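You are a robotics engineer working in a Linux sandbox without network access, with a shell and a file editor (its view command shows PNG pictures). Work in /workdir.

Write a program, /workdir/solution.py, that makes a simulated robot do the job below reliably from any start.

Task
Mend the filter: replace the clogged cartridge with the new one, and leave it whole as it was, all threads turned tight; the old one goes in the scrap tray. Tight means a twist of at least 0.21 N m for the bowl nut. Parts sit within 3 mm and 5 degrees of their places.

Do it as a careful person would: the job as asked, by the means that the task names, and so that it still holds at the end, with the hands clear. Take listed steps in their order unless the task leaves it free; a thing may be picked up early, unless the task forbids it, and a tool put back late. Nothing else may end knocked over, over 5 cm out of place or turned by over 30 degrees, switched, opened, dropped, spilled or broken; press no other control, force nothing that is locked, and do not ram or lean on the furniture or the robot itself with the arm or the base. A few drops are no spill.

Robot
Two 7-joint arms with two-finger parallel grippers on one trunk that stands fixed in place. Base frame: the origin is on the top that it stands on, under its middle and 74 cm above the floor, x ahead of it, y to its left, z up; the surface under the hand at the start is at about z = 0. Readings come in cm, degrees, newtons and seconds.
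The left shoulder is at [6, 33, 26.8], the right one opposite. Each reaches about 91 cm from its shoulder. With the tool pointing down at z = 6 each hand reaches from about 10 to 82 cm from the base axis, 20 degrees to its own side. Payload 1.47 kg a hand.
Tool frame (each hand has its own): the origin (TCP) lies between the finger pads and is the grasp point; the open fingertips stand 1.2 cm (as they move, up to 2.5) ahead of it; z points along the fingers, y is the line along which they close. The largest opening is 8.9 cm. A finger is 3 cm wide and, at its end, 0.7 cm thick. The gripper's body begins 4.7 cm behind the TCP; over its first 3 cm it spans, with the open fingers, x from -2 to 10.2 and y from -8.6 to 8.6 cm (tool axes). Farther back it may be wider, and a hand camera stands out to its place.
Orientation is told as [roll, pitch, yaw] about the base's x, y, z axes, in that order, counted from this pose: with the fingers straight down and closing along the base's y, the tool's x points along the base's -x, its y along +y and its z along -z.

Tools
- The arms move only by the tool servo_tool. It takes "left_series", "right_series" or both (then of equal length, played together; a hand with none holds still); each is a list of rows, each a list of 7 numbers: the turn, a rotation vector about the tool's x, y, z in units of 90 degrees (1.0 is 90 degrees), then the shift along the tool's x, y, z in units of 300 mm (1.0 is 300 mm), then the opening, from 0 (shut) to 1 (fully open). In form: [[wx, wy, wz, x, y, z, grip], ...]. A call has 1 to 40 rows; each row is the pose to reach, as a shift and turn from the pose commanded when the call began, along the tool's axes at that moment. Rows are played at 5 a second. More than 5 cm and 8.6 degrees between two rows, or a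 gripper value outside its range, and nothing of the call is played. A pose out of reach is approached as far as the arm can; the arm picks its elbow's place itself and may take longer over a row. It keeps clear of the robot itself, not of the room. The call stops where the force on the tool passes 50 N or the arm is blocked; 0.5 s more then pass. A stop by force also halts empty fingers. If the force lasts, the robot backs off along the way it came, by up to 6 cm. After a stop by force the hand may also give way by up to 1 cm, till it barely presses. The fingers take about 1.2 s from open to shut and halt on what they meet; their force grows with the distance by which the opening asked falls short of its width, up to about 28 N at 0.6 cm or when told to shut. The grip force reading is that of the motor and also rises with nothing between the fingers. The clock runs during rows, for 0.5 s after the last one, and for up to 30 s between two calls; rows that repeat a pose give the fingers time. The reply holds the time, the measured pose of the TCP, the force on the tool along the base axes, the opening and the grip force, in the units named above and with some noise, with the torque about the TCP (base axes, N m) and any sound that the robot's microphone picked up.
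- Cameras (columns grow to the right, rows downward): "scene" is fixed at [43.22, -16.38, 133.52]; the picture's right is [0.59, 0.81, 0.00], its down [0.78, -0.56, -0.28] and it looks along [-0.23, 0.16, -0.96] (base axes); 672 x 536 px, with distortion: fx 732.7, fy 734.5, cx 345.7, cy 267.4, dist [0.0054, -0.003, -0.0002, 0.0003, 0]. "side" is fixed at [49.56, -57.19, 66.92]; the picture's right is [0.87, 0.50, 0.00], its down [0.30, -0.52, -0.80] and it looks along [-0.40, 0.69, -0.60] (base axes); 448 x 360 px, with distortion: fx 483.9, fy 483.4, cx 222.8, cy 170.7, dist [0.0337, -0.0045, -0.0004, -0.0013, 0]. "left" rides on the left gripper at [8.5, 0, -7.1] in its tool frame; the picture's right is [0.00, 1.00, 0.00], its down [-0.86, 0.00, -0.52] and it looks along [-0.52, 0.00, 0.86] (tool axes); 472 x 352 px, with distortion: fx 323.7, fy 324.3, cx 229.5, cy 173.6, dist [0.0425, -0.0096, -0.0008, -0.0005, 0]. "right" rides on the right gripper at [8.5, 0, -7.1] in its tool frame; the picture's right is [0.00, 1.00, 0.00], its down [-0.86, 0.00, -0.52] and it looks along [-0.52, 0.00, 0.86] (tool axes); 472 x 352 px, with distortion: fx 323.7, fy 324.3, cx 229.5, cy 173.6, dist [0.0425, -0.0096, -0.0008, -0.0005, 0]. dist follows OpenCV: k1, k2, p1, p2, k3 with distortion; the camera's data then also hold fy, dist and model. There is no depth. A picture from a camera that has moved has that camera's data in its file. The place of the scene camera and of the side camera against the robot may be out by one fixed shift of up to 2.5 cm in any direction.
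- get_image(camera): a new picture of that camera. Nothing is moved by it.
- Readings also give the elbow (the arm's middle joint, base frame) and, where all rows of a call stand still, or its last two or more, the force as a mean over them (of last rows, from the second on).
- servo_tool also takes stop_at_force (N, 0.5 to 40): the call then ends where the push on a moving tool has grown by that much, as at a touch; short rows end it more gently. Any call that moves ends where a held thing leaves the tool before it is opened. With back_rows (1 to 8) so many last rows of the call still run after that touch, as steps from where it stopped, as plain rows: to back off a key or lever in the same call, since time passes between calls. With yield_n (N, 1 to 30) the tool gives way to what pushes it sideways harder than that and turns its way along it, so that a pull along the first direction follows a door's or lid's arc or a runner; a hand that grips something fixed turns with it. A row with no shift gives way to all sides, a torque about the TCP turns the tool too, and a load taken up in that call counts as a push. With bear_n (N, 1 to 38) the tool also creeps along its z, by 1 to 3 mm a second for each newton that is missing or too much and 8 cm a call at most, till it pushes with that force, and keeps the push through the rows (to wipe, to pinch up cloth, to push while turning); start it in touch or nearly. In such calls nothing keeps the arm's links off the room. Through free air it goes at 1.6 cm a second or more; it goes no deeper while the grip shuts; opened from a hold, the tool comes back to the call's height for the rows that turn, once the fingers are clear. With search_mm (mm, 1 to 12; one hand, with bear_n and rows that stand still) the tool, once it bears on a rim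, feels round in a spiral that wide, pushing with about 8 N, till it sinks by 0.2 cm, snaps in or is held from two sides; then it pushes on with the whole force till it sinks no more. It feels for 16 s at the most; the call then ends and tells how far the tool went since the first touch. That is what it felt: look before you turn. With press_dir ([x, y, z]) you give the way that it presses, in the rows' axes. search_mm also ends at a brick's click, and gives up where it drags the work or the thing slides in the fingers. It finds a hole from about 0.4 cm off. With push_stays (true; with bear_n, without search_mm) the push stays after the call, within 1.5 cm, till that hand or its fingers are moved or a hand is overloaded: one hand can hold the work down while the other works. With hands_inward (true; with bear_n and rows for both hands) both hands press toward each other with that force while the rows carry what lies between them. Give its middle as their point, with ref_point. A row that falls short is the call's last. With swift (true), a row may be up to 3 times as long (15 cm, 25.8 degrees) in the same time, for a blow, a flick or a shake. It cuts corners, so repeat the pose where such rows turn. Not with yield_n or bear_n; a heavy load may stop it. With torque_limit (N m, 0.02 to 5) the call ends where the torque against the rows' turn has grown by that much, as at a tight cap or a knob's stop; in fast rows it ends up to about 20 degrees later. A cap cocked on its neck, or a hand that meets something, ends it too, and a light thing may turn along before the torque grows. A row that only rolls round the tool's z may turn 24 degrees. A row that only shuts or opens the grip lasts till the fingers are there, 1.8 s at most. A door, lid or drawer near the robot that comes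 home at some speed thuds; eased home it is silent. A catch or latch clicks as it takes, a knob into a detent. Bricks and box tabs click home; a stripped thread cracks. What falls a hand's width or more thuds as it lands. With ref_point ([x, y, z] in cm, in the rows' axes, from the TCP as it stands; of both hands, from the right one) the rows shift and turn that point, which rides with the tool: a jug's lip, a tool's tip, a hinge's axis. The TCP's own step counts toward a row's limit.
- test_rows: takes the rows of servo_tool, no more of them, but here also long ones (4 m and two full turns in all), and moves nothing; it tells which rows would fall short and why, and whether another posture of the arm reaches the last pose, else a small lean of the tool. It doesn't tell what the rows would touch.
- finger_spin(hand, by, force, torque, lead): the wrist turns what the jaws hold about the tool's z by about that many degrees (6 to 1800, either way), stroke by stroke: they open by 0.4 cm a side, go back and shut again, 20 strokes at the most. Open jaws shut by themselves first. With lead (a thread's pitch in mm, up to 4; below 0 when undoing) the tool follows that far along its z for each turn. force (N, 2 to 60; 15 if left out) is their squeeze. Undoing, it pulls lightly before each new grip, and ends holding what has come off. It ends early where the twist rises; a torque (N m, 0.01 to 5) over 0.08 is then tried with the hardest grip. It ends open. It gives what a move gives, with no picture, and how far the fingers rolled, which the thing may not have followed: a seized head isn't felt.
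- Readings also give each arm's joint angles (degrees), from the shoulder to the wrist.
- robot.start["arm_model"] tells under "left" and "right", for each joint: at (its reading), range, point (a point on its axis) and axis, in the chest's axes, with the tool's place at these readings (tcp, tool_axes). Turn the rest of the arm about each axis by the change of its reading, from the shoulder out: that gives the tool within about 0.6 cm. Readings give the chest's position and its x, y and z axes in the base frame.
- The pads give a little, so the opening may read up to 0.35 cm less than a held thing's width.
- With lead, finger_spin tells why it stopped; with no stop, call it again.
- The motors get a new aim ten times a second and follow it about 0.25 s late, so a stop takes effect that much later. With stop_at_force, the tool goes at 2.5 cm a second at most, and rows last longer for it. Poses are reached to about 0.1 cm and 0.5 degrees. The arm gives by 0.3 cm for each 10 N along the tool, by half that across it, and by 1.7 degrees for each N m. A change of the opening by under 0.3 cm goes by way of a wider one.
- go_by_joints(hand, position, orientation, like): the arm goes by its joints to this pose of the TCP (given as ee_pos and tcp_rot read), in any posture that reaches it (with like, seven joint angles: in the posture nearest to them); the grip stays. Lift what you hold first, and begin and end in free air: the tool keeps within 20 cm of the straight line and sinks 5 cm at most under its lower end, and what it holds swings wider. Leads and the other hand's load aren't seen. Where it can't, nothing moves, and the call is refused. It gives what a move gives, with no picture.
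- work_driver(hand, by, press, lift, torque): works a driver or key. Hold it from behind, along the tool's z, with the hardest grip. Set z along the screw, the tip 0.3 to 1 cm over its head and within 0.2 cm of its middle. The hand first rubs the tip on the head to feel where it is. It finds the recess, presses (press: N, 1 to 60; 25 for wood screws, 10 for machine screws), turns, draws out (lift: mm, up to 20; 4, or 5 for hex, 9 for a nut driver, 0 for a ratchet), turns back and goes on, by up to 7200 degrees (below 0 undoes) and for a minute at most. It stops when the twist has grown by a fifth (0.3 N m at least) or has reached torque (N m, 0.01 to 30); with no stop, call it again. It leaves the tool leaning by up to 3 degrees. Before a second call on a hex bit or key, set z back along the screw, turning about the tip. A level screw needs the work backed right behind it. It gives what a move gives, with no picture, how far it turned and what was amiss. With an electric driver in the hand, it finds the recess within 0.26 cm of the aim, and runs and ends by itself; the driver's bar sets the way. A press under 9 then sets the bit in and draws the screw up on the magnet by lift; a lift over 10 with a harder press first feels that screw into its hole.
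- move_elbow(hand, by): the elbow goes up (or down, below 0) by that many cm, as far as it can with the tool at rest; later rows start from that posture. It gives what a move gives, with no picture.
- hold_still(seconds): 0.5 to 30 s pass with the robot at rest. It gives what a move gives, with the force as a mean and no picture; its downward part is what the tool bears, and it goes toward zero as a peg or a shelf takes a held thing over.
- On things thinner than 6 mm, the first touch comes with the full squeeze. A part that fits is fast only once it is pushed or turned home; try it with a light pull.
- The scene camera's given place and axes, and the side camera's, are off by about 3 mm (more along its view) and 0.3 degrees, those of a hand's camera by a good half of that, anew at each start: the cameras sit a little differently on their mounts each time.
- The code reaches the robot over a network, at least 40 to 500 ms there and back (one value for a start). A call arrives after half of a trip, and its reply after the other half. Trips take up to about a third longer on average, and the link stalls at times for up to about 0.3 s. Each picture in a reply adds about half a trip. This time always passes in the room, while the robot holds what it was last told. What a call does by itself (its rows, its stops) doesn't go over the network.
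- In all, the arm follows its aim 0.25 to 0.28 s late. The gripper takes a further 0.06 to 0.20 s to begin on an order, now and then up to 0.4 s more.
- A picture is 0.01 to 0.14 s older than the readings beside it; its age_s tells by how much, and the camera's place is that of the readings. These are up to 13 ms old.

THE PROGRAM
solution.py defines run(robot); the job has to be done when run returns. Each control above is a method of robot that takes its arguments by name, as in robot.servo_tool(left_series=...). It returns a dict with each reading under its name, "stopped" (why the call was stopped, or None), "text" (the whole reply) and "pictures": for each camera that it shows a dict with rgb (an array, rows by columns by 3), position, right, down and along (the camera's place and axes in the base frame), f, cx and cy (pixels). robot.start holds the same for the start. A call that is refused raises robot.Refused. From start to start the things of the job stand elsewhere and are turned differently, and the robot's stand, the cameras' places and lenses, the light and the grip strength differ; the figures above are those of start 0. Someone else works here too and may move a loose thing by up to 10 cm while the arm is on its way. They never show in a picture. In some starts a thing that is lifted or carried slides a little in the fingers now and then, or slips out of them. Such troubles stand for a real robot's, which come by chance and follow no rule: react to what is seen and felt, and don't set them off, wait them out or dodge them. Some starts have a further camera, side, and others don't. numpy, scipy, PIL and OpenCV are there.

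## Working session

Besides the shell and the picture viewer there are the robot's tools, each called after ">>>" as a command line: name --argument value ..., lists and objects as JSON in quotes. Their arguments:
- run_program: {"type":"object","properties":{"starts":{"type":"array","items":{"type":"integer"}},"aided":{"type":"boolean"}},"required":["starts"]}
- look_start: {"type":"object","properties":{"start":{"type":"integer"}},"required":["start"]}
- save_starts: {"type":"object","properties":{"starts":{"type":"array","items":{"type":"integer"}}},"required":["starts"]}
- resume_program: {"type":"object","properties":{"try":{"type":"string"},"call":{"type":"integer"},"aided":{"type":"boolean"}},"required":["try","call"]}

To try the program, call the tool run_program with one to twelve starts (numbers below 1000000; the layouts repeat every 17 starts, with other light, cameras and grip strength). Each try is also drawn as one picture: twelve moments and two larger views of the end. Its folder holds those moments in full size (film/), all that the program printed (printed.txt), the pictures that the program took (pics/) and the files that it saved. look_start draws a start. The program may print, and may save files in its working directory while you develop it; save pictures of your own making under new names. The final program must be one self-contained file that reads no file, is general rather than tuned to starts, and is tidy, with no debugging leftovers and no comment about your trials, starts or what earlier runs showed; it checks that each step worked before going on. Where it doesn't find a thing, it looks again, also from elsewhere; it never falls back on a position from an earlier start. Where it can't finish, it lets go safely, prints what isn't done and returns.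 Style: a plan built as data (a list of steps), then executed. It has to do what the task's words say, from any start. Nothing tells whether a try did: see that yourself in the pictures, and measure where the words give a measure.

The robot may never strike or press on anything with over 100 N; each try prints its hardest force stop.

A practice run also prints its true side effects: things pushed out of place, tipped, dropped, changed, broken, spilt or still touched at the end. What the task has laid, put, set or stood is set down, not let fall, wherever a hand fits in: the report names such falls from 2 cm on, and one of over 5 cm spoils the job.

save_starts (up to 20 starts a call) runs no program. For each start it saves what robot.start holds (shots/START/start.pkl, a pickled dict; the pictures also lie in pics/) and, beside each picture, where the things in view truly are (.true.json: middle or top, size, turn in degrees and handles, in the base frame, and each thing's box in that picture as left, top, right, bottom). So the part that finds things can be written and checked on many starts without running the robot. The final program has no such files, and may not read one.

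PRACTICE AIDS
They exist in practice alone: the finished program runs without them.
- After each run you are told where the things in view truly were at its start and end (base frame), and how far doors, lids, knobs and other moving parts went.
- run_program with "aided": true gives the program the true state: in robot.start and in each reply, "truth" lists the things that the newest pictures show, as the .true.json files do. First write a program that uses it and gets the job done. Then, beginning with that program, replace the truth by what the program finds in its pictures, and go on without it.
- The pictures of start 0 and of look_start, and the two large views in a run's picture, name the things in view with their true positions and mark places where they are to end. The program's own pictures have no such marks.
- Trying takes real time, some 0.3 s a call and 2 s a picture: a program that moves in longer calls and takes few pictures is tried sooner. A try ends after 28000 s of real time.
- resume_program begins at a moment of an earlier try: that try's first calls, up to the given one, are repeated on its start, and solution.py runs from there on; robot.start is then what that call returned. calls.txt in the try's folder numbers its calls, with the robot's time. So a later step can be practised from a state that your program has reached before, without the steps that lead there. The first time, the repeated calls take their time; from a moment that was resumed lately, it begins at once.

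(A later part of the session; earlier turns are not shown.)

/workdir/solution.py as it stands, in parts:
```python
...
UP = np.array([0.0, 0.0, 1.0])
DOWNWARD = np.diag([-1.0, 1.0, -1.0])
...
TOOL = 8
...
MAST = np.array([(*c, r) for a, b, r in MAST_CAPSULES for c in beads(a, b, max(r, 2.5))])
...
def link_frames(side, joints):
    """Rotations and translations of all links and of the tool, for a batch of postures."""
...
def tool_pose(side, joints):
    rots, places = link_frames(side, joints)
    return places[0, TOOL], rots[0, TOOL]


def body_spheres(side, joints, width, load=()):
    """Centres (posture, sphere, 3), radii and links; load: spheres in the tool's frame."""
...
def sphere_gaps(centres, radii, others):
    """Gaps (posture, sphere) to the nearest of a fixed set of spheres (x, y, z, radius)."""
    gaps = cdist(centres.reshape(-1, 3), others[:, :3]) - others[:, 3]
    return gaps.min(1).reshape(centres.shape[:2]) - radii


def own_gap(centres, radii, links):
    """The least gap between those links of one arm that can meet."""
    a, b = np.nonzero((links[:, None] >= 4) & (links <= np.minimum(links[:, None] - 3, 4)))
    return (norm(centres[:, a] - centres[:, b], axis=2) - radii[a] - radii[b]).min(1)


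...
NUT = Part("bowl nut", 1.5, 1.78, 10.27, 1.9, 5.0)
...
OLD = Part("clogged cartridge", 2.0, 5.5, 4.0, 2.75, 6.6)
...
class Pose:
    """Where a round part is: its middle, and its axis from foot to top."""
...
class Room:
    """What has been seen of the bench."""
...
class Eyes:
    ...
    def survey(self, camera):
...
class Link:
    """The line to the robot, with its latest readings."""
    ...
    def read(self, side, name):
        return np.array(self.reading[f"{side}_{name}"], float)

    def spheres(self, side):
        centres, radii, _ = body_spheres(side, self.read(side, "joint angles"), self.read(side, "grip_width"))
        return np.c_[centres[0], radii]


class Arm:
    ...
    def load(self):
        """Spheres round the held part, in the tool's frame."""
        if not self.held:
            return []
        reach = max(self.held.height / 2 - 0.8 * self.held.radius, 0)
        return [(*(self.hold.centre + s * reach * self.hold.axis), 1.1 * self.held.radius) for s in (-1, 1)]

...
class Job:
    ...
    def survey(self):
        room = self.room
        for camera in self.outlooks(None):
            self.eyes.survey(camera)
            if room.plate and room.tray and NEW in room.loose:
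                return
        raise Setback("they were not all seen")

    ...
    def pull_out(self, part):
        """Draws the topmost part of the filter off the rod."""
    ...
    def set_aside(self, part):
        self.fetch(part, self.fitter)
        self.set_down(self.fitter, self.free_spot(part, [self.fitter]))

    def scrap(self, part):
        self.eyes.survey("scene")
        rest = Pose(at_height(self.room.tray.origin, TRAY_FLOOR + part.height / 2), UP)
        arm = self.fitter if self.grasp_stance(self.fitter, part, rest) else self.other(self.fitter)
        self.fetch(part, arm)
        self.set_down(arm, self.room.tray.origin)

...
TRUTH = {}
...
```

```bash
cd /workdir && tail -3 runs/014_start0/calls.txt | cut -c1-400; tail -2 runs/014_start4/calls.txt| cut -c1-400; tail -2 runs/014_start12/calls.txt| cut -c1-400; grep -E "go_by|STEP" runs/014_start12/printed.txt | sed -E 's/F\[[^]]*\] T[-0-9.]+ //; s/go_by //' | cut -c1-175; sed -E 's/(left|right) joints allow a turn about the tool.s z of: //' runs/014_start1/printed.txt | sed -n '18,45p;275,300p;335,362p' | cut -c1-200
```

```text
120 162.1 s servo_tool
121 162.2 s get_image
122 165.1 s go_by_joints
156 264.3 s get_image
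157 266.1 s servo_tool
155 279.5 s go_by_joints
156 298.5 s go_by_joints
STEP find the filter, the tray and the new cartridge
STEP measure where the filter stands
4 12.6 r [6.17, -69.1, 48.09] [0.0, 0.1, 0.0] w8.92/0.1 q[-87, -15, -2, 90, -1, 105, 91] dq 3    
5 14.8 l [8.96, -4.99, 16.88] [-0.1, -0.2, 20.0] w7.02/0.1 q[60, -14, 25, 140, 7, 52, -80] dq 1    
STEP unscrew the bowl nut
STEP set the bowl nut aside
116 205.3 l [26.41, -7.42, 11.74] [4.0, 17.6, 165.6] w2.86/27.6 q[-21, -13, 88, 143, 3, 24, 51] dq 0    bowl n[26.9, -7.7, 10.0] y1 t18
117 207.6 l [20.99, -0.97, 9.76] [-0.1, 0.2, 165.1] w2.86/28.3 q[-58, 10, 124, 147, -14, 39, 62] dq 4    bowl n[21.0, -0.9, 7.9] y0 t1
STEP set the bowl aside
127 225.6 l [14.32, -3.23, 17.17] [-8.3, 3.6, 161.1] w8.21/0.0 q[56, -11, 24, 137, -3, 59, 62] dq 0    
128 227.2 l [8.98, -5.0, 20.38] [0.1, 0.1, 135.1] w8.21/0.0 q[81, -16, 4, 137, 2, 58, 39] dq 3    
135 243.2 l [17.44, -10.03, 18.32] [1.1, -1.0, 145.9] w5.56/27.2 q[72, -2, 3, 126, 2, 55, 39] dq 5    filter[17.4, -10.1, 15.2] y-79 t1
136 245.3 l [20.92, -11.01, 13.23] [0.0, 0.1, 150.1] w5.56/27.6 q[80, 6, -9, 126, 1, 47, 40] dq 2    filter[21.0, -11.0, 10.1] y-75 t0
STEP put the clogged cartridge in the scrap tray
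148 263.8 l [8.88, -4.97, 19.61] [-0.2, 0.3, 135.0] w6.57/0.1 q[84, -15, 2, 138, 0, 57, 41] dq 1    
155 279.5 r [-25.22, -50.98, 48.13] [0.0, 0.0, -59.9] w8.92/0.1 q[-145, -15, -4, 90, -1, 105, 91] dq 5    clogge[8.9, -5.0, 16.9] y-90 t0
156 298.5 l [20.54, -16.78, 19.75] [40.3, 6.6, -176.7] w3.86/27.5 q[86, -3, -6, 143, 46, -2, 34] dq 8    clogge[20.8, -18.5, 17.7] y-36 t41 cpu 16.5
    reply = self.link.call("go_by_joints", hand=self.side, position=pos.tolist(),
<run_path>.Setback: go_by_joints was refused: it found no way there; nothing moved
16 17.4 servo r [46.42, 10.84, 15.99] [-0.1, -0.1, -95.1] F[-0.4, -0.4, -0.7] T-0.03 w6.99/0.2    [220.0, -160.0] 
17 None image right 
18 18.9 servo r [46.44, 10.84, 16.04] [0.2, -0.2, -19.7] F[-0.3, 0.3, 0.1] T-0.01 w6.99/0.1    [300.0, -90.0] 
19 20.0 servo r [44.41, 9.47, 16.03] [0.0, -0.1, -20.1] F[-0.6, -0.4, 0.1] T0.0 w6.99/0.0    [290.0, -90.0] 
20 None image right 
21 21.0 servo r [45.54, 12.41, 16.07] [-0.1, -0.1, -20.2] F[0.0, 0.6, 0.9] T0.01 w6.99/0.1    [300.0, -90.0] 
22 None image right 
23 21.9 servo r [44.92, 11.02, 16.95] [-0.1, -0.1, -20.1] F[-0.5, 0.3, -0.1] T0.03 w6.99/0.0    [290.0, -90.0] 
24 23.8 servo r [45.03, 11.01, 17.09] [0.0, -0.2, -170.2] F[0.1, -0.3, 0.7] T-0.02 w6.99/0.1    [140.0, -240.0] 
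STEP unscrew the bowl nut
25 25.0 servo r [45.04, 11.02, 17.08] [0.0, -0.2, -170.1] F[-0.4, -0.2, 0.4] T-0.01 w5.0/0.1    [140.0, -240.0] 
26 27.2 servo r [44.98, 10.97, 13.1] [0.0, -0.2, -170.1] F[-0.2, 0.5, 0.6] T0.04 w5.0/0.0  {'stop_at_force': 8}  [150.0, -240.0] 
27 None image right 
28 28.6 servo r [44.97, 11.0, 13.12] [0.0, -0.2, -170.1] F[1.6, 1.6, 0.1] T0.01 w2.94/27.8    [150.0, -240.0] bowl n[45.0, 11.0, 11.2] y180 t0
29 30.6 servo r [45.01, 11.0, 13.14] [-0.2, -0.2, -19.9] F[0.5, 0.4, -0.4] T0.04 w2.94/27.6    [300.0, -90.0] bowl n[45.0, 11.0, 11.2] y-30 t0
30 31.7 servo r [45.01, 11.02, 13.14] [-0.6, -0.2, -20.1] F[-0.7, 0.6, 0.3] T0.01 w2.94/27.9  {'stop_at_force': 3} STOP [300.0, -90.0] | stopped in row 3 (right hand): the force on the tool changed by
31 32.5 servo r [45.02, 11.0, 13.13] [-0.3, 0.1, -20.0] F[1.8, 1.8, -0.2] T0.02 w2.94/27.8    [300.0, -90.0] 
32 33.6 servo r [45.0, 10.97, 13.11] [0.2, -0.1, -20.0] F[-0.4, 0.0, 0.2] T0.02 w4.25/0.1    [300.0, -90.0] 
33 35.6 servo r [45.03, 10.96, 13.15] [0.0, -0.1, -170.3] F[0.1, 0.0, 0.0] T-0.01 w4.25/0.1    [150.0, -240.0] 
34 36.9 servo r [45.02, 11.01, 13.06] [0.0, -0.1, -170.2] F[-0.5, 1.0, 0.3] T-0.01 w2.92/27.8    [150.0, -240.0] 
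35 38.9 servo r [44.98, 11.02, 13.11] [0.1, 0.0, -19.8] F[0.1, -0.4, 0.0] T0.04 w2.92/28.0    [300.0, -90.0] bowl n[45.0, 11.0, 11.3] y120 t0
36 40.0 servo r [44.98, 11.02, 13.11] [0.1, 0.0, -20.0] F[-0.5, 0.0, -0.1] T0.03 w2.92/28.1  {'stop_at_force': 3} STOP [300.0, -90.0] | stopped in row 3 (right hand): the force on the tool changed by 
37 41.0 servo r [44.98, 11.01, 13.11] [0.2, 0.0, -19.9] F[-0.9, 1.1, 0.4] T0.01 w2.92/28.1    [300.0, -90.0] 
38 42.1 servo r [45.06, 10.92, 13.09] [0.2, 0.0, -19.9] F[-0.5, 0.2, -0.2] T-0.01 w4.23/0.0    [300.0, -90.0] 
39 44.1 servo r [45.06, 10.9, 13.12] [-0.3, -0.1, -170.2] F[-0.4, 0.1, -0.3] T-0.03 w4.23/0.1    [150.0, -240.0] 
40 45.4 servo r [45.02, 10.99, 13.13] [-0.1, 0.0, -170.0] F[1.0, 2.3, -0.4] T0.0 w2.93/27.7    [150.0, -240.0] 
41 47.4 servo r [44.99, 11.0, 13.17] [-0.2, 0.1, -20.1] F[-0.5, 0.5, 0.1] T0.01 w2.93/28.0    [300.0, -90.0] bowl n[45.0, 11.0, 11.3] y-90 t0
42 48.6 servo r [44.99, 11.0, 13.17] [-0.2, 0.1, -20.2] F[-0.7, -0.8, -0.1] T0.09 w2.93/28.0  {'stop_at_force': 3} STOP [300.0, -90.0] | stopped in row 3 (right hand): the force on the tool changed by
   HOLD bowl nut [0.04 0.05 1.99] was [0.01 0.03 1.92] 0
250 321.2 go_by r [45.91, 14.73, 18.23] [-0.6, -0.1, -139.3] F[-0.9, 0.3, -0.1] T-0.01 w2.9/27.2 q[47, 32, 3, 80, -1, 68, 10] dq 0    bowl n[45.9, 14.8, 16.3] y147 t1
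251 322.5 go_by r [45.0, 10.99, 16.94] [-0.1, -0.1, -169.7] F[-1.1, -0.3, 0.6] T0.0 w2.9/28.1 q[44, 26, 5, 93, -2, 62, 40] dq 0    bowl n[45.0, 11.0, 15.0] y116 t0
252 None image right bowl n[45.1, 11.0, 15.0] y116 t0
   HOLD bowl nut [0.1  0.01 1.94] was [0.01 0.03 1.92] 0
253 324.0 servo r [45.0, 11.04, 14.98] [-0.2, 0.0, -169.8] F[0.2, 1.1, 0.3] T-0.01 w2.9/27.6  {'stop_at_force': 8}  [170.0, -240.0] bowl n[45.1, 11.0, 13.0] y116 t0
254 None image right 
   HOLD bowl nut [0.09 0.06 1.93] was [0.01 0.03 1.92] 0
255 324.8 servo r [45.03, 11.04, 14.86] [-0.2, 0.0, -169.8] F[0.4, 0.6, 0.3] T-0.01 w2.9/28.3  {'stop_at_force': 4}  [170.0, -240.0] bowl n[45.1, 11.0, 12.9] y116 t0
256 327.7 servo r [44.97, 10.98, 13.71] [-0.1, -0.1, -169.8] F[-1.0, -1.2, -0.8] T0.01 w2.9/28.3  {'stop_at_force': 3} STOP [170.0, -240.0] | stopped in row 11 (right hand): the force on the tool chan
257 None image right 
   HOLD bowl nut [ 0.04 -0.01  1.91] was [0.01 0.03 1.92] 0
STEP turn the bowl nut tight
258 331.1 servo r [45.02, 11.02, 13.67] [0.0, 0.0, 40.2] F[1.3, -1.3, 0.2] T-0.04 w2.9/27.9  {'torque_limit': 0.12}  [20.0, -360.0] bowl n[45.0, 11.0, 11.7] y-34 t0
259 332.9 servo r [44.97, 11.05, 13.63] [0.0, 0.0, 40.2] F[-0.3, 0.2, -0.3] T-0.01 w4.25/0.0    [20.0, -360.0] 
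260 334.9 servo r [45.01, 11.05, 13.68] [0.0, 0.2, -169.8] F[-0.4, 0.0, -0.3] T-0.04 w4.25/0.0    [170.0, -240.0] 
261 336.2 servo r [45.03, 11.0, 13.71] [0.0, 0.2, -169.9] F[-0.1, -2.3, 0.2] T0.0 w2.94/27.6    [170.0, -240.0] 
262 338.8 servo r [44.99, 10.97, 13.68] [0.1, 0.3, 39.8] F[-1.7, -3.8, 1.0] T0.0 w2.94/27.4  {'torque_limit': 0.12}  [20.0, -360.0] bowl n[45.0, 11.0, 11.7] y176 t0
263 340.4 servo r [44.99, 10.97, 13.68] [0.2, 0.3, 39.7] F[0.3, -0.8, -1.0] T0.0 w4.24/0.0    [20.0, -360.0] 
264 342.4 servo r [44.99, 11.1, 13.68] [-0.1, 0.1, -169.8] F[0.8, -1.0, 0.3] T0.03 w4.24/0.1    [170.0, -240.0] 
265 343.7 servo r [45.05, 11.0, 13.68] [0.0, 0.1, -170.0] F[-0.1, -0.2, 1.0] T0.0 w2.87/28.2    [170.0, -240.0] 
266 346.3 servo r [44.97, 10.97, 13.61] [-0.1, 0.2, 40.0] F[-1.8, -3.1, 0.5] T0.03 w2.87/27.9  {'torque_limit': 0.12}  [20.0, -360.0] bowl n[45.0, 11.0, 11.6] y26 t0
267 347.4 servo r [45.05, 11.06, 13.6] [-0.1, 0.2, 40.0] F[-0.8, 0.1, -0.2] T0.02 w4.26/0.1    [20.0, -360.0] bowl n[45.0, 11.0, 11.6] y25 t0
268 349.4 servo r [45.08, 11.05, 13.59] [0.1, 0.0, -169.7] F[0.5, 0.4, 0.5] T-0.02 w4.26/0.0    [170.0, -240.0] 
269 350.8 servo r [45.07, 11.02, 13.59] [0.1, 0.0, -169.8] F[0.4, -1.4, -0.1] T0.03 w2.87/28.2    [170.0, -240.0] 
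270 353.3 servo r [44.97, 10.96, 13.57] [-0.1, 0.1, 39.9] F[-1.2, -3.1, 1.6] T0.01 w2.87/27.5  {'torque_limit': 0.12}  [20.0, -360.0] bowl n[45.0, 11.0, 11.6] y-125 t0
305 416.1 servo r [45.03, 11.0, 13.26] [0.2, -0.1, -170.0] F[-0.9, -1.2, 0.5] T-0.04 w2.9/28.0    [170.0, -240.0] 
306 418.6 servo r [44.98, 10.99, 13.19] [-0.2, 0.0, 39.9] F[-1.4, -3.9, 1.6] T-0.03 w2.9/27.1  {'torque_limit': 0.12}  [20.0, -360.0] bowl n[45.0, 11.0, 11.2] y-36 t0
307 419.8 servo r [45.04, 11.08, 13.18] [-0.2, 0.0, 39.9] F[-0.4, -1.0, -0.3] T-0.04 w4.23/0.0    [20.0, -360.0] bowl n[45.0, 11.0, 11.2] y-37 t0
308 421.8 servo r [44.97, 11.12, 13.21] [0.1, 0.1, -169.8] F[-0.9, 0.7, -0.4] T-0.01 w4.23/0.1    [170.0, -240.0] 
309 423.1 servo r [45.02, 11.0, 13.17] [0.1, 0.0, -170.0] F[1.0, -0.9, -0.1] T-0.06 w2.92/27.9    [170.0, -240.0] bowl n[45.0, 11.0, 11.2] y-36 t0
310 425.7 servo r [44.99, 10.98, 13.13] [0.0, 0.1, 39.8] F[-1.2, -0.7, -1.5] T-0.03 w2.92/27.7  {'torque_limit': 0.12}  [20.0, -360.0] bowl n[45.0, 11.0, 11.2] y173 t0
311 426.9 servo r [44.95, 11.08, 13.19] [0.0, 0.0, 40.0] F[-0.5, -0.3, -0.3] T0.04 w4.23/0.1    [20.0, -360.0] 
312 428.8 servo r [45.09, 11.03, 13.24] [0.0, 0.2, -169.7] F[-0.2, 1.2, 0.0] T0.0 w4.23/0.2    [170.0, -240.0] 
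313 430.4 servo r [45.09, 11.01, 13.21] [0.1, 0.2, -170.3] F[0.2, -1.7, 0.4] T-0.02 w2.95/27.8    [170.0, -240.0] 
314 432.0 servo r [45.04, 10.96, 13.19] [-0.1, 0.3, 129.9] F[-0.4, -1.3, -0.2] T-0.05 w2.95/28.2  {'torque_limit': 0.12} STOP [110.0, -300.0] | stopped in row 6 (right hand): the torque grew by the am
315 433.2 servo r [45.04, 10.96, 13.19] [-0.1, 0.3, 129.9] F[0.1, -0.6, -0.5] T-0.01 w4.22/0.0    [110.0, -300.0] 
316 435.6 servo r [44.95, 11.06, 13.13] [-0.3, -0.1, 14.3] F[-0.7, -0.1, -0.3] T0.0 w4.22/0.1    right hand out of reach, approached as far as the arm can: row 6 (row 6: joint 7 at its end (1 is at th
317 437.0 servo r [44.97, 11.01, 13.11] [-0.3, 0.0, 14.2] F[0.4, -0.2, 0.9] T0.0 w2.97/28.3    [0.0, -350.0] 
318 437.7 servo r [44.97, 11.01, 13.11] [-0.3, 0.0, 14.2] F[-0.5, -0.5, 0.3] T-0.03 w2.97/27.9    right hand out of reach, approached as far as the arm can: row 1 (row 1: joint 7 at its end (1 is at t
319 438.5 servo r [44.97, 11.01, 13.11] [-0.3, 0.0, 14.2] F[0.0, -0.3, -0.1] T-0.01 w2.97/27.6    right hand out of reach, approached as far as the arm can: row 1 (row 1: joint 7 at its end (1 is at t
320 439.3 servo r [44.97, 11.01, 13.11] [-0.3, 0.0, 14.2] F[0.1, -0.1, -0.7] T-0.03 w2.97/27.8    right hand out of reach, approached as far as the arm can: row 1 (row 1: joint 7 at its end (1 is at t
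321 440.0 servo r [44.97, 11.01, 13.11] [-0.3, 0.0, 14.2] F[0.0, 1.1, 0.9] T-0.01 w2.97/27.7    right hand out of reach, approached as far as the arm can: row 1 (row 1: joint 7 at its end (1 is at the
322 440.8 servo r [44.97, 11.01, 13.11] [-0.3, 0.0, 14.2] F[-0.3, 0.6, 0.9] T-0.05 w2.97/27.7    right hand out of reach, approached as far as the arm can: row 1 (row 1: joint 7 at its end (1 is at th
323 441.6 servo r [44.97, 11.01, 13.11] [-0.3, 0.0, 14.2] F[-0.5, 0.5, 0.7] T0.02 w2.97/28.0    right hand out of reach, approached as far as the arm can: row 1 (row 1: joint 7 at its end (1 is at the
324 442.3 servo r [44.97, 11.01, 13.11] [-0.3, 0.0, 14.2] F[0.0, 0.1, 0.5] T-0.02 w2.97/27.9    right hand out of reach, approached as far as the arm can: row 1 (row 1: joint 7 at its end (1 is at the
325 443.1 servo r [44.97, 11.01, 13.11] [-0.3, 0.0, 14.2] F[0.5, -0.5, -0.1] T-0.06 w2.97/27.6    right hand out of reach, approached as far as the arm can: row 1 (row 1: joint 7 at its end (1 is at t
326 443.8 servo r [44.97, 11.01, 13.11] [-0.3, 0.0, 14.2] F[0.5, 1.0, -0.1] T-0.04 w2.97/28.2    right hand out of reach, approached as far as the arm can: row 1 (row 1: joint 7 at its end (1 is at th
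327 444.6 servo r [44.97, 11.01, 13.11] [-0.3, 0.0, 14.2] F[0.2, -0.5, 1.0] T-0.02 w2.97/27.8    right hand out of reach, approached as far as the arm can: row 1 (row 1: joint 7 at its end (1 is at th
328 445.4 servo r [44.97, 11.01, 13.11] [-0.3, 0.0, 14.2] F[-0.2, 0.3, 0.0] T-0.05 w2.97/28.1    right hand out of reach, approached as far as the arm can: row 1 (row 1: joint 7 at its end (1 is at th
329 446.1 servo r [44.97, 11.01, 13.11] [-0.3, 0.0, 14.2] F[0.1, 0.7, 0.4] T-0.03 w2.97/27.9    right hand out of reach, approached as far as the arm can: row 1 (row 1: joint 7 at its end (1 is at the
330 446.9 servo r [44.97, 11.01, 13.11] [-0.3, 0.0, 14.2] F[0.4, 0.7, 0.8] T-0.02 w2.97/27.7    right hand out of reach, approached as far as the arm can: row 1 (row 1: joint 7 at its end (1 is at the
331 447.6 servo r [44.97, 11.01, 13.11] [-0.3, 0.0, 14.2] F[0.2, 0.9, 0.0] T-0.03 w2.97/27.7    right hand out of reach, approached as far as the arm can: row 1 (row 1: joint 7 at its end (1 is at the
332 448.4 servo r [44.97, 11.01, 13.11] [-0.3, 0.0, 14.2] F[0.1, -0.2, -0.3] T-0.01 w2.97/27.8    right hand out of reach, approached as far as the arm can: row 1 (row 1: joint 7 at its end (1 is at t
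```

```bash
cd /workdir && cat > /tmp/t.py <<'E'
import pickle,glob
src=open('/workdir/runs/014_start0/solution.py').read().split('# ---- development')[0]
exec(src)
np.set_printoptions(precision=1,suppress=True,linewidth=200)
class Fake: pass
def setup(f,start):
    global TRUTH
    d=pickle.load(open(f,'rb'));r=Fake();r.start=dict(d['reading'],pictures=pickle.load(open(f'shots/{start}/start.pkl','rb'))['pictures']);TRUTH=d['truth']
    job=Job(r);job.eyes.view=lambda c:None
    def call(control,**kw):
        if control=='go_by_joints':
            s=kw['hand'];arm=job.arms[s=='right'];line=np.linspace(arm.joints,kw['like'],12)
            c,rad,l=body_spheres(s,line,arm.width,arm.load())
            o=job.link.spheres(arm.other_side)
            print(s,np.array(kw['like']),np.array(kw['position']),np.array(kw['orientation']),'\n   own',own_gap(c,rad,l),'\n   oth',sphere_gaps(c[:,l>1],rad[l>1],o).min(1),'\n   mast',sphere_gaps(c[:,l>1],rad[l>1],MAST).min(1),'\n   z',link_frames(s,line)[1][:,TOOL,2])
            job.link.reading[s+'_joint angles']=kw['like'];job.link.reading[s+'_ee_pos']=kw['position']
            return dict(text='',stopped=None)
        raise StopIteration
    job.link.call=call
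    return job
job=setup('runs/014_start0/v0121_left.pkl',0);job.eyes.survey('scene');a=job.fitter=job.arms[0];job.room.fitted.discard(NUT);a.held=NUT;a.hold=Pose(np.array([0,0,1.92]),-UP)
try: job.set_aside(NUT)
except StopIteration: pass
print()
job=setup('runs/014_start4/v0156_side.pkl',4);job.room.fitted={OLD};job.eyes.survey('scene');a=job.fitter=job.arms[0];a.open_to=lambda w:None;job.link.reading['left_grip_width']=6.59
try: job.pull_out(OLD)
except StopIteration: pass
print()
job=setup('runs/014_start12/v0154_left.pkl',12);job.room.fitted=set();job.eyes.survey('scene');a=job.fitter=job.arms[0];a.held=OLD;a.hold=Pose(np.array([0,0,2.75]),-UP)
try: job.scrap(OLD)
except StopIteration: pass
E
python3 /tmp/t.py
```

```text
left [ 47.3 -15.6  -3.7 157.   -1.6  38.6  30. ] [29.2 10.7  9.8] [  0.   0. 165.] 
   own [11.  11.5 11.8 12.1 12.3 12.6 12.7 12.7 12.7 12.7 12.8 12.8] 
   oth [22.  21.7 21.3 21.  20.8 20.8 20.9 21.2 21.6 22.2 22.9 23.7] 
   mast [ 9.1 10.1 11.2 12.3 13.5 14.6 15.8 17.  18.2 19.4 20.3 20.9] 
   z [16.9 16.7 16.3 15.9 15.3 14.7 14.  13.3 12.5 11.6 10.7  9.8]
   HOLD bowl nut [-10.5   9.9  -5.2] was [0.  0.  1.9] 1

left [55.8 22.1 -5.2 93.4  2.2 64.7 80. ] [ 42.  -12.1  19.6] [  -0.    0. -150.] 
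   own [20.  20.3 20.6 20.9 21.2 21.5 21.8 21.9 21.8 21.7 21.6 21.5] 
   oth [ 6.3  7.4  8.4  9.4 10.9 12.  12.8 13.8 14.8 16.  17.2 18.5] 
   mast [10.  11.7 13.6 15.7 17.9 20.1 21.4 21.  20.7 20.4 20.1 19.9] 
   z [13.4 13.9 14.5 15.1 15.6 16.2 16.8 17.4 17.9 18.5 19.1 19.6]

right [-150.  -15.    0.   90.    0.  105.   90.] [-25.3 -51.1  48.1] [  0.   0. -60.] 
   own [16. 16. 16. 16. 16. 16. 16. 16. 16. 16. 16. 16.] 
   oth [14.  14.7 14.7 14.7 14.8 15.  15.3 15.5 15.9 16.3 16.1 15.9] 
   mast [25.8 25.6 24.9 24.3 23.7 23.2 22.7 22.2 21.8 21.5 21.3 21.1] 
   z [48.  48.  48.1 48.1 48.1 48.1 48.1 48.1 48.1 48.1 48.1 48.1]Traceback (most recent call last):
  File "/tmp/t.py", line 30, in <module>
    try: job.scrap(OLD)
         ~~~~~~~~~^^^^^
  File "<string>", line 829, in scrap
  File "<string>", line 808, in set_down
  File "<string>", line 652, in go
Setback: no clear way for the left arm
```

```bash
cd /workdir && sed -i "s/    job=Job(r);/    job=Job(r);import json;t=[t for t in json.load(open(f'shots\/{start}\/pics\/000_scene.true.json'))['things'] if t['name']=='bowl nut'][0];job.room.plate=Site(at_height(t['centre'],0),t['yaw']);/" /tmp/t.py && python3 /tmp/t.py
```

```text
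left [-44.3 -18.7  71.3 147.7  14.2  53.6  33.2] [34.4 21.1  8.7] [ -14.1   -5.7 -160. ] 
   own [11.  10.6 10.3  9.9  9.6  9.3  9.   8.7  8.4  8.2  8.   7.8] 
   oth [22.  21.1 20.2 19.6 19.5 19.8 20.6 21.8 23.3 25.1 27.2 29.2] 
   mast [ 9.1 11.2 13.4 15.7 18.  19.4 19.4 19.7 20.2 21.1 21.6 22.3] 
   z [16.9 16.1 15.3 14.5 13.7 12.9 12.2 11.4 10.6  9.9  9.3  8.7]
left [-64.5   6.2 114.7 132.   -7.3  50.8  30. ] [33.9  0.4 15.8] [  0.   0. 155.] 
   own [ 7.8  8.   8.3  8.6  8.9  9.4  9.8 10.4 11.  11.6 12.3 13. ] 
   oth [29.2 28.  26.6 25.  23.4 21.8 20.1 18.3 16.5 14.7 13.  11.5] 
   mast [22.3 23.2 24.1 25.  26.  25.8 25.3 25.  24.8 24.8 25.  25.1] 
   z [ 8.7  8.4  8.2  8.2  8.4  8.7  9.3 10.1 11.1 12.4 14.  15.8]
left [-76.6  10.9 125.2 147.7 -14.1  39.5  30. ] [30.   5.   9.8] [ -0.  -0. 150.] 
   own [13.  12.7 12.4 12.  11.7 11.4 11.  10.7 10.4 10.   9.7  9.4] 
   oth [11.5 12.1 12.7 13.3 13.9 14.5 15.2 15.8 16.5 17.1 17.8 18.5] 
   mast [25.1 24.7 24.3 24.  23.5 23.1 22.6 22.1 21.6 21.2 20.7 20.2] 
   z [15.8 15.2 14.6 14.  13.4 12.8 12.3 11.8 11.3 10.7 10.3  9.8]
   HOLD bowl nut [-13.2   4.8  -5.2] was [0.  0.  1.9] 1

left [78.9 23.9  1.3 89.9 -0.8 66.3 95.2] [ 16.3 -24.8  20.1] [  -0.     0.2 -165.2] 
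   own [20.  20.3 20.7 21.1 21.4 21.7 22.  21.8 21.7 21.6 21.4 21.3] 
   oth [6.3 5.7 5.2 4.9 4.5 4.1 3.5 3.  2.6 2.4 2.4 2.5] 
   mast [10.  11.2 12.4 13.5 14.7 15.3 15.7 16.1 16.6 17.  17.3 17.7] 
   z [13.4 14.  14.6 15.2 15.8 16.4 17.1 17.7 18.3 18.9 19.5 20.1]
left [72.3 40.   2.9 65.3 -1.9 74.8 90. ] [ 24.  -30.   19.6] [  -0.    0. -165.] 
   own [21.3 21.2 21.1 21.1 21.  20.9 20.8 20.7 20.7 20.6 20.5 20.4] 
   oth [2.5 2.5 2.6 2.8 3.1 3.5 3.9 4.4 5.  5.6 6.2 6.9] 
   mast [17.7 18.  18.3 18.6 18.9 18.7 18.6 18.5 18.4 18.4 18.4 18.3] 
   z [20.1 20.1 20.1 20.1 20.1 20.1 20.  20.  19.9 19.8 19.8 19.6]

right [-150.  -15.    0.   90.    0.  105.   90.] [-25.3 -51.1  48.1] [  0.   0. -60.] 
   own [16. 16. 16. 16. 16. 16. 16. 16. 16. 16. 16. 16.] 
   oth [14.  14.7 14.7 14.7 14.8 15.  15.3 15.5 15.9 16.3 16.1 15.9] 
   mast [25.8 25.6 24.9 24.3 23.7 23.2 22.7 22.2 21.8 21.5 21.3 21.1] 
   z [48.  48.  48.1 48.1 48.1 48.1 48.1 48.1 48.1 48.1 48.1 48.1]
left [ 93.2  -3.6 -13.7 144.3  39.5  -1.8  40.4] [ 20.5 -16.8  19.8] [  40.1    6.6 -176.5] 
   own [17.3 17.  16.8 16.5 16.3 16.  15.7 15.5 15.2 15.  14.7 14.4] 
   oth [15.9 15.8 15.2 13.8 12.5 11.5 10.3  9.6  9.5 10.2 11.5 13.3] 
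   mast [ 4.5  5.3  6.6  8.2  9.7 10.8 11.9 12.3 12.4 12.5 12.6 12.7] 
   z [19.6 19.3 19.1 19.  19.1 19.1 19.2 19.4 19.5 19.6 19.7 19.8]
left [139.7  14.8 -55.7 131.6 130.6  -8.2  37.9] [ 21.6 -12.7  13.3] [  27.2  -29.1 -105.2] 
   own [14.4 14.4 14.4 14.5 14.6 14.8 15.  15.2 15.5 15.9 16.3 16.7] 
   oth [13.3 13.9 14.6 15.4 16.1 16.8 17.3 17.6 17.7 17.7 17.7 17.5] 
   mast [12.7 12.5 12.4 12.2 12.  11.8 10.6  9.2  7.9  6.6  5.4  4.3] 
   z [19.8 18.9 18.  17.1 16.3 15.5 14.8 14.3 13.8 13.5 13.4 13.3]
left [143.  -28.7 -49.3 141.2 155.4 -60.8  90. ] [11.5 11.2 18.9] [  0.   0. -20.] 
   own [16.7 16.6 16.5 16.4 16.3 16.2 16.1 16.  15.6 14.4 13.1 12. ] 
   oth [17.5 18.6 19.3 19.9 20.6 21.3 21.8 22.1 22.4 22.9 23.4 24. ] 
   mast [4.3 4.2 4.  4.  4.2 4.4 4.7 5.2 5.8 6.5 7.3 8.2] 
   z [13.3 13.8 14.1 14.5 14.8 15.1 15.5 16.  16.5 17.2 18.  18.9]
left [138.2 -35.1 -42.7 158.5 150.6 -52.7  90. ] [10.  17.  12.9] [  0.   0. -30.] 
   own [12.  11.4 10.8 10.2  9.7  9.1  8.5  7.9  7.2  6.6  6.   5.5] 
   oth [24.  24.6 25.3 26.  26.7 27.4 28.1 28.8 29.6 30.3 31.1 31.9] 
   mast [ 8.2  8.2  8.2  8.3  8.5  8.7  8.9  9.2  9.6 10.  10.4 10.8] 
   z [18.9 18.3 17.8 17.2 16.7 16.1 15.6 15.  14.5 14.  13.4 12.9]
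   HOLD clogged cartridge [14.8 16.3 -4. ] was [0.  0.  2.8] 0
```

```bash
cd /workdir && cat > dev/t2.py <<'E'
np.set_printoptions(precision=1,suppress=True,linewidth=200)
def run(robot):
    link=Link(robot);arm=Arm(link,Room(),'left');q0=arm.joints
    goal=np.array([-64.5,6.2,114.7,132.,-7.3,50.8,30.] if q0[0]<0 else [139.7,14.8,-55.7,131.6,130.6,-8.2,37.9] if q0[4]>30 else [78.9,23.9,1.3,89.9,-0.8,66.3,95.2])
    def go(q,tag):
        pos,rot=tool_pose('left',q);a=Rotation.from_matrix(rot@DOWNWARD).as_euler('xyz',degrees=True)
        try:
            r=link.call('go_by_joints',hand='left',position=pos.tolist(),orientation=a.tolist(),like=q.tolist());print(tag,'ok',r['clock'],q,arm.joints-q);return True
        except Setback as e: print(tag,e)
    for f in (1,1,.9,.75,.5,.25,.1):
        if go(q0+f*(goal-q0),f): break
    for f2 in np.arange(f+.1,1.01,.1): go(q0+f2*(goal-q0),round(f2,2))
    go(q0,'back')
E
cat parts/00* parts/10* parts/20* parts/40* dev/t2.py > solution.py
```

```text
(no output)
```

>>> resume_program --try "runs/014_start0" --call 122 --aided true

```text
start 0: the program ran to its end; ended at 171 s after 11 calls; force stops 0; side effects: vf nut is still touched; picture: runs/015_start0/film.png
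truly, at the start (base frame, cm): new cartridge middle [10.3, 20.6, 2.8], turned -147.0 degrees; filter bowl middle [16.0, 5.0, 7.2], turned 90.0 degrees; bowl nut middle [16.0, 5.0, 11.2], turned 90.0 degrees; clogged cartridge middle [16.0, 5.0, 6.8], turned 90.0 degrees; scrap top [15.0, -17.0, 0.4], turned 90.0 degrees; scrap tray middle [15.0, -17.0, 1.8], turned 90.0 degrees
truly, at the end (base frame, cm): new cartridge middle [10.3, 20.6, 2.8], turned -147.0 degrees; filter bowl middle [16.0, 5.0, 7.2], turned 90.0 degrees; bowl nut middle [34.0, 0.5, 13.9], turned -37.0 degrees; clogged cartridge middle [16.0, 5.0, 6.8], turned 90.0 degrees; scrap top [15.0, -17.0, 0.4], turned 90.0 degrees; scrap tray middle [15.0, -17.0, 1.8], turned 90.0 degrees
1 go_by_joints was refused: it found no way there; nothing moved
1 go_by_joints was refused: it found no way there; nothing moved
0.9 go_by_joints was refused: it found no way there; nothing moved
0.75 go_by_joints was refused: it found no way there; nothing moved
0.5 ok 166.6 [-53.6  -5.5  92.2 139.9   2.6  52.   32.2] [ 0.9 -1.1 -0.8  0.1  1.2 -0.2 -0.9]
0.6 ok 167.4 [-55.8  -3.2  96.7 138.3   0.6  51.7  31.8] [ 0.4 -3.3 -0.5 -0.3  4.1  0.4 -3. ]
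0.7 ok 168.2 [-58.   -0.8 101.2 136.7  -1.4  51.5  31.3] [ 4.3 -1.9 -4.3 -0.1  2.1  0.3 -1.5]
0.8 ok 169.1 [-60.2   1.5 105.7 135.2  -3.3  51.3  30.9] [ 7.5  0.4 -7.7 -0.2 -0.5  0.2  0.2]
0.9 ok 169.9 [-62.3   3.9 110.2 133.6  -5.3  51.   30.4] [ 5.4  0.8 -5.4 -0.1 -1.1  0.2  0.8]
1.0 ok 170.8 [-64.5   6.2 114.7 132.   -7.3  50.8  30. ] [ 4.5  1.2 -4.4  0.  -1.7  0.1  1.4]
back go_by_joints was refused: it found no way there; nothing moved
```

>>> resume_program --try "runs/014_start12" --call 156 --aided true

```text
start 12: the program ran to its end; ended at 307 s after 7 calls; force stops 0; side effects: vf old is still touched; picture: runs/016_start12/film.png
truly, at the start (base frame, cm): new cartridge middle [2.0, -17.4, 2.8], turned -26.0 degrees; filter bowl middle [9.0, -5.0, 7.2], turned -90.0 degrees; bowl nut middle [9.0, -5.0, 11.2], turned -90.0 degrees; clogged cartridge middle [9.0, -5.0, 6.8], turned -90.0 degrees; scrap top [10.0, 17.0, 0.4], turned -90.0 degrees; vacuum filter leaflet middle [40.9, -9.6, 13.3], turned -107.0 degrees; torch middle [53.0, -62.5, 2.2], turned -35.0 degrees
truly, at the end (base frame, cm): new cartridge middle [2.0, -17.4, 2.8], turned -26.0 degrees; filter bowl middle [21.0, -10.9, 3.2], turned -75.0 degrees; bowl nut middle [20.9, -1.1, 0.9], turned -1.0 degrees; clogged cartridge middle [22.8, -14.3, 11.1], turned 32.0 degrees; scrap top [10.0, 17.0, 0.4], turned -90.0 degrees; vacuum filter leaflet middle [40.9, -9.6, 13.3], turned -107.0 degrees; scrap tray middle [10.0, 17.0, 1.8], turned -90.0 degrees
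1 go_by_joints was refused: it found no way there; nothing moved
1 go_by_joints was refused: it found no way there; nothing moved
0.9 go_by_joints was refused: it found no way there; nothing moved
0.75 ok 304.2 [126.3  10.3 -43.3 134.6 109.5  -6.5  37. ] [-2.8 -0.5  2.9 -0.2 -0.9 -0.5  0.4]
0.85 ok 305.5 [131.7  12.1 -48.3 133.4 117.9  -7.2  37.4] [-2.1 -0.3  2.  -0.4  0.5 -0.4 -1.1]
0.95 ok 306.9 [137.   13.9 -53.2 132.2 126.4  -7.9  37.7] [-1.9 -0.5  2.  -0.2 -0.5 -0.2 -0. ]
back go_by_joints was refused: it found no way there; nothing moved
```

>>> resume_program --try "runs/014_start4" --call 157 --aided true

```text
start 4: the program ran to its end; ended at 271 s after 7 calls; force stops 0; side effects: none; picture: runs/017_start4/film.png
truly, at the start (base frame, cm): new cartridge middle [20.5, -46.8, 2.8], turned -43.0 degrees; filter bowl middle [24.0, -30.0, 7.2], turned -90.0 degrees; bowl nut middle [24.0, -30.0, 11.2], turned -90.0 degrees; clogged cartridge middle [24.0, -30.0, 6.8], turned -90.0 degrees; scrap top [25.0, -8.0, 0.4], turned -90.0 degrees; vacuum filter leaflet middle [51.0, -42.7, 13.3], turned -79.0 degrees; scrap tray middle [25.0, -8.0, 1.8], turned -90.0 degrees
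truly, at the end (base frame, cm): new cartridge middle [20.5, -46.8, 2.8], turned -43.0 degrees; filter bowl middle [9.9, -16.1, 3.2], turned -90.0 degrees; bowl nut middle [42.0, -12.1, 0.9], turned 167.0 degrees; clogged cartridge middle [24.0, -30.0, 6.8], turned -90.0 degrees; scrap top [25.0, -8.0, 0.4], turned -90.0 degrees; scrap tray middle [25.0, -8.0, 1.8], turned -90.0 degrees
1 go_by_joints was refused: it found no way there; nothing moved
1 go_by_joints was refused: it found no way there; nothing moved
0.9 go_by_joints was refused: it found no way there; nothing moved
0.75 ok 268.9 [80.3 20.6  1.1 97.5 -0.7 62.  96.5] [ 1.   0.1 -1.2 -0.2  0.8  0.1 -0.3]
0.85 go_by_joints was refused: it found no way there; nothing moved
0.95 go_by_joints was refused: it found no way there; nothing moved
back ok 271.1 [ 84.6  10.7   0.7 120.2  -0.2  49.2 100.4] [-1.  -0.1  1.1  0.1 -0.3 -0.1  0.2]
```

```bash
cd /workdir && cat > /tmp/t.py <<'E'
src=''.join(open(f'/workdir/parts/{f}').read() for f in ('00_head.py','10_body.py','20_room.py','40_arm.py'))
exec(src)
from scipy.spatial.transform import Slerp
np.set_printoptions(precision=1,suppress=True,linewidth=200)
def feat(a,b,tag):
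    a,b=np.array(a,float),np.array(b,float)
    R,P=link_frames('left',np.linspace(a,b,11));R=R[:,TOOL];P=P[:,TOOL]
    s=Slerp([0,1],Rotation.from_matrix(R[[0,-1]]))(np.linspace(0,1,11))
    print(tag,'bulge',norm(P-np.linspace(P[0],P[-1],11),axis=1).max().round(1),'rotdev',np.degrees((s.inv()*Rotation.from_matrix(R)).magnitude()).max().round(1),'tilt',np.degrees(np.arccos(-R[:,2,2])))
a=np.array([-43,-17,70,148,12,53,34.]);b=np.array([-64.5,6.2,114.7,132.,-7.3,50.8,30.])
for f in (1,.75,.5): feat(a,a+f*(b-a),f)
a=np.array([86,-3,-6,143,46,-2,34.]);b=np.array([139.7,14.8,-55.7,131.6,130.6,-8.2,37.9])
for f in (1,.9,.75): feat(a,a+f*(b-a),f)
print('accepted')
feat([69, -31, 1, 155, 0, 56, 50],[-43, -17, 70, 148, 12, 53, 34],'')
feat([69, 26, 10, 88, -5, 67, 80],[-47, 10, 118, 122, -9, 63, 91],'')
feat([60, -14, 25, 140, 7, 52, 70],[-21, -13, 88, 143, 3, 24, 51],'')
feat([-21, -13, 88, 143, 3, 24, 51],[-58, 10, 124, 147, -14, 39, 62],'')
E
python3 /tmp/t.py
```

```text
1 bulge 3.2 rotdev 4.9 tilt [15.4 15.7 15.5 15.  14.  12.6 10.8  8.6  6.1  3.2  0. ]
0.75 bulge 1.7 rotdev 2.8 tilt [15.4 15.7 15.7 15.4 15.  14.3 13.3 12.2 10.8  9.2  7.4]
0.5 bulge 0.7 rotdev 1.2 tilt [15.4 15.6 15.7 15.7 15.5 15.3 15.  14.5 14.  13.3 12.6]
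1 bulge 2.6 rotdev 4.1 tilt [41.4 40.9 40.3 39.7 39.1 38.6 38.2 38.1 38.1 38.4 39. ]
0.9 bulge 2.0 rotdev 3.4 tilt [41.4 40.9 40.4 39.9 39.3 38.8 38.4 38.2 38.1 38.2 38.4]
0.75 bulge 1.2 rotdev 2.5 tilt [41.4 41.  40.6 40.2 39.7 39.3 38.8 38.5 38.2 38.1 38.1]
accepted
 bulge 3.5 rotdev 7.2 tilt [ 0.5  3.   5.2  7.2  9.  10.5 11.9 13.  14.  14.8 15.4]
 bulge 3.4 rotdev 9.9 tilt [ 0.6  3.6  6.4  8.5  9.6 10.   9.5  8.3  6.4  3.8  0.8]
 bulge 1.4 rotdev 2.4 tilt [ 1.   3.4  5.7  7.8  9.7 11.5 13.1 14.5 15.7 16.8 17.8]
 bulge 3.0 rotdev 4.2 tilt [17.8 14.8 12.   9.5  7.3  5.4  3.8  2.5  1.6  0.9  0.7]
```

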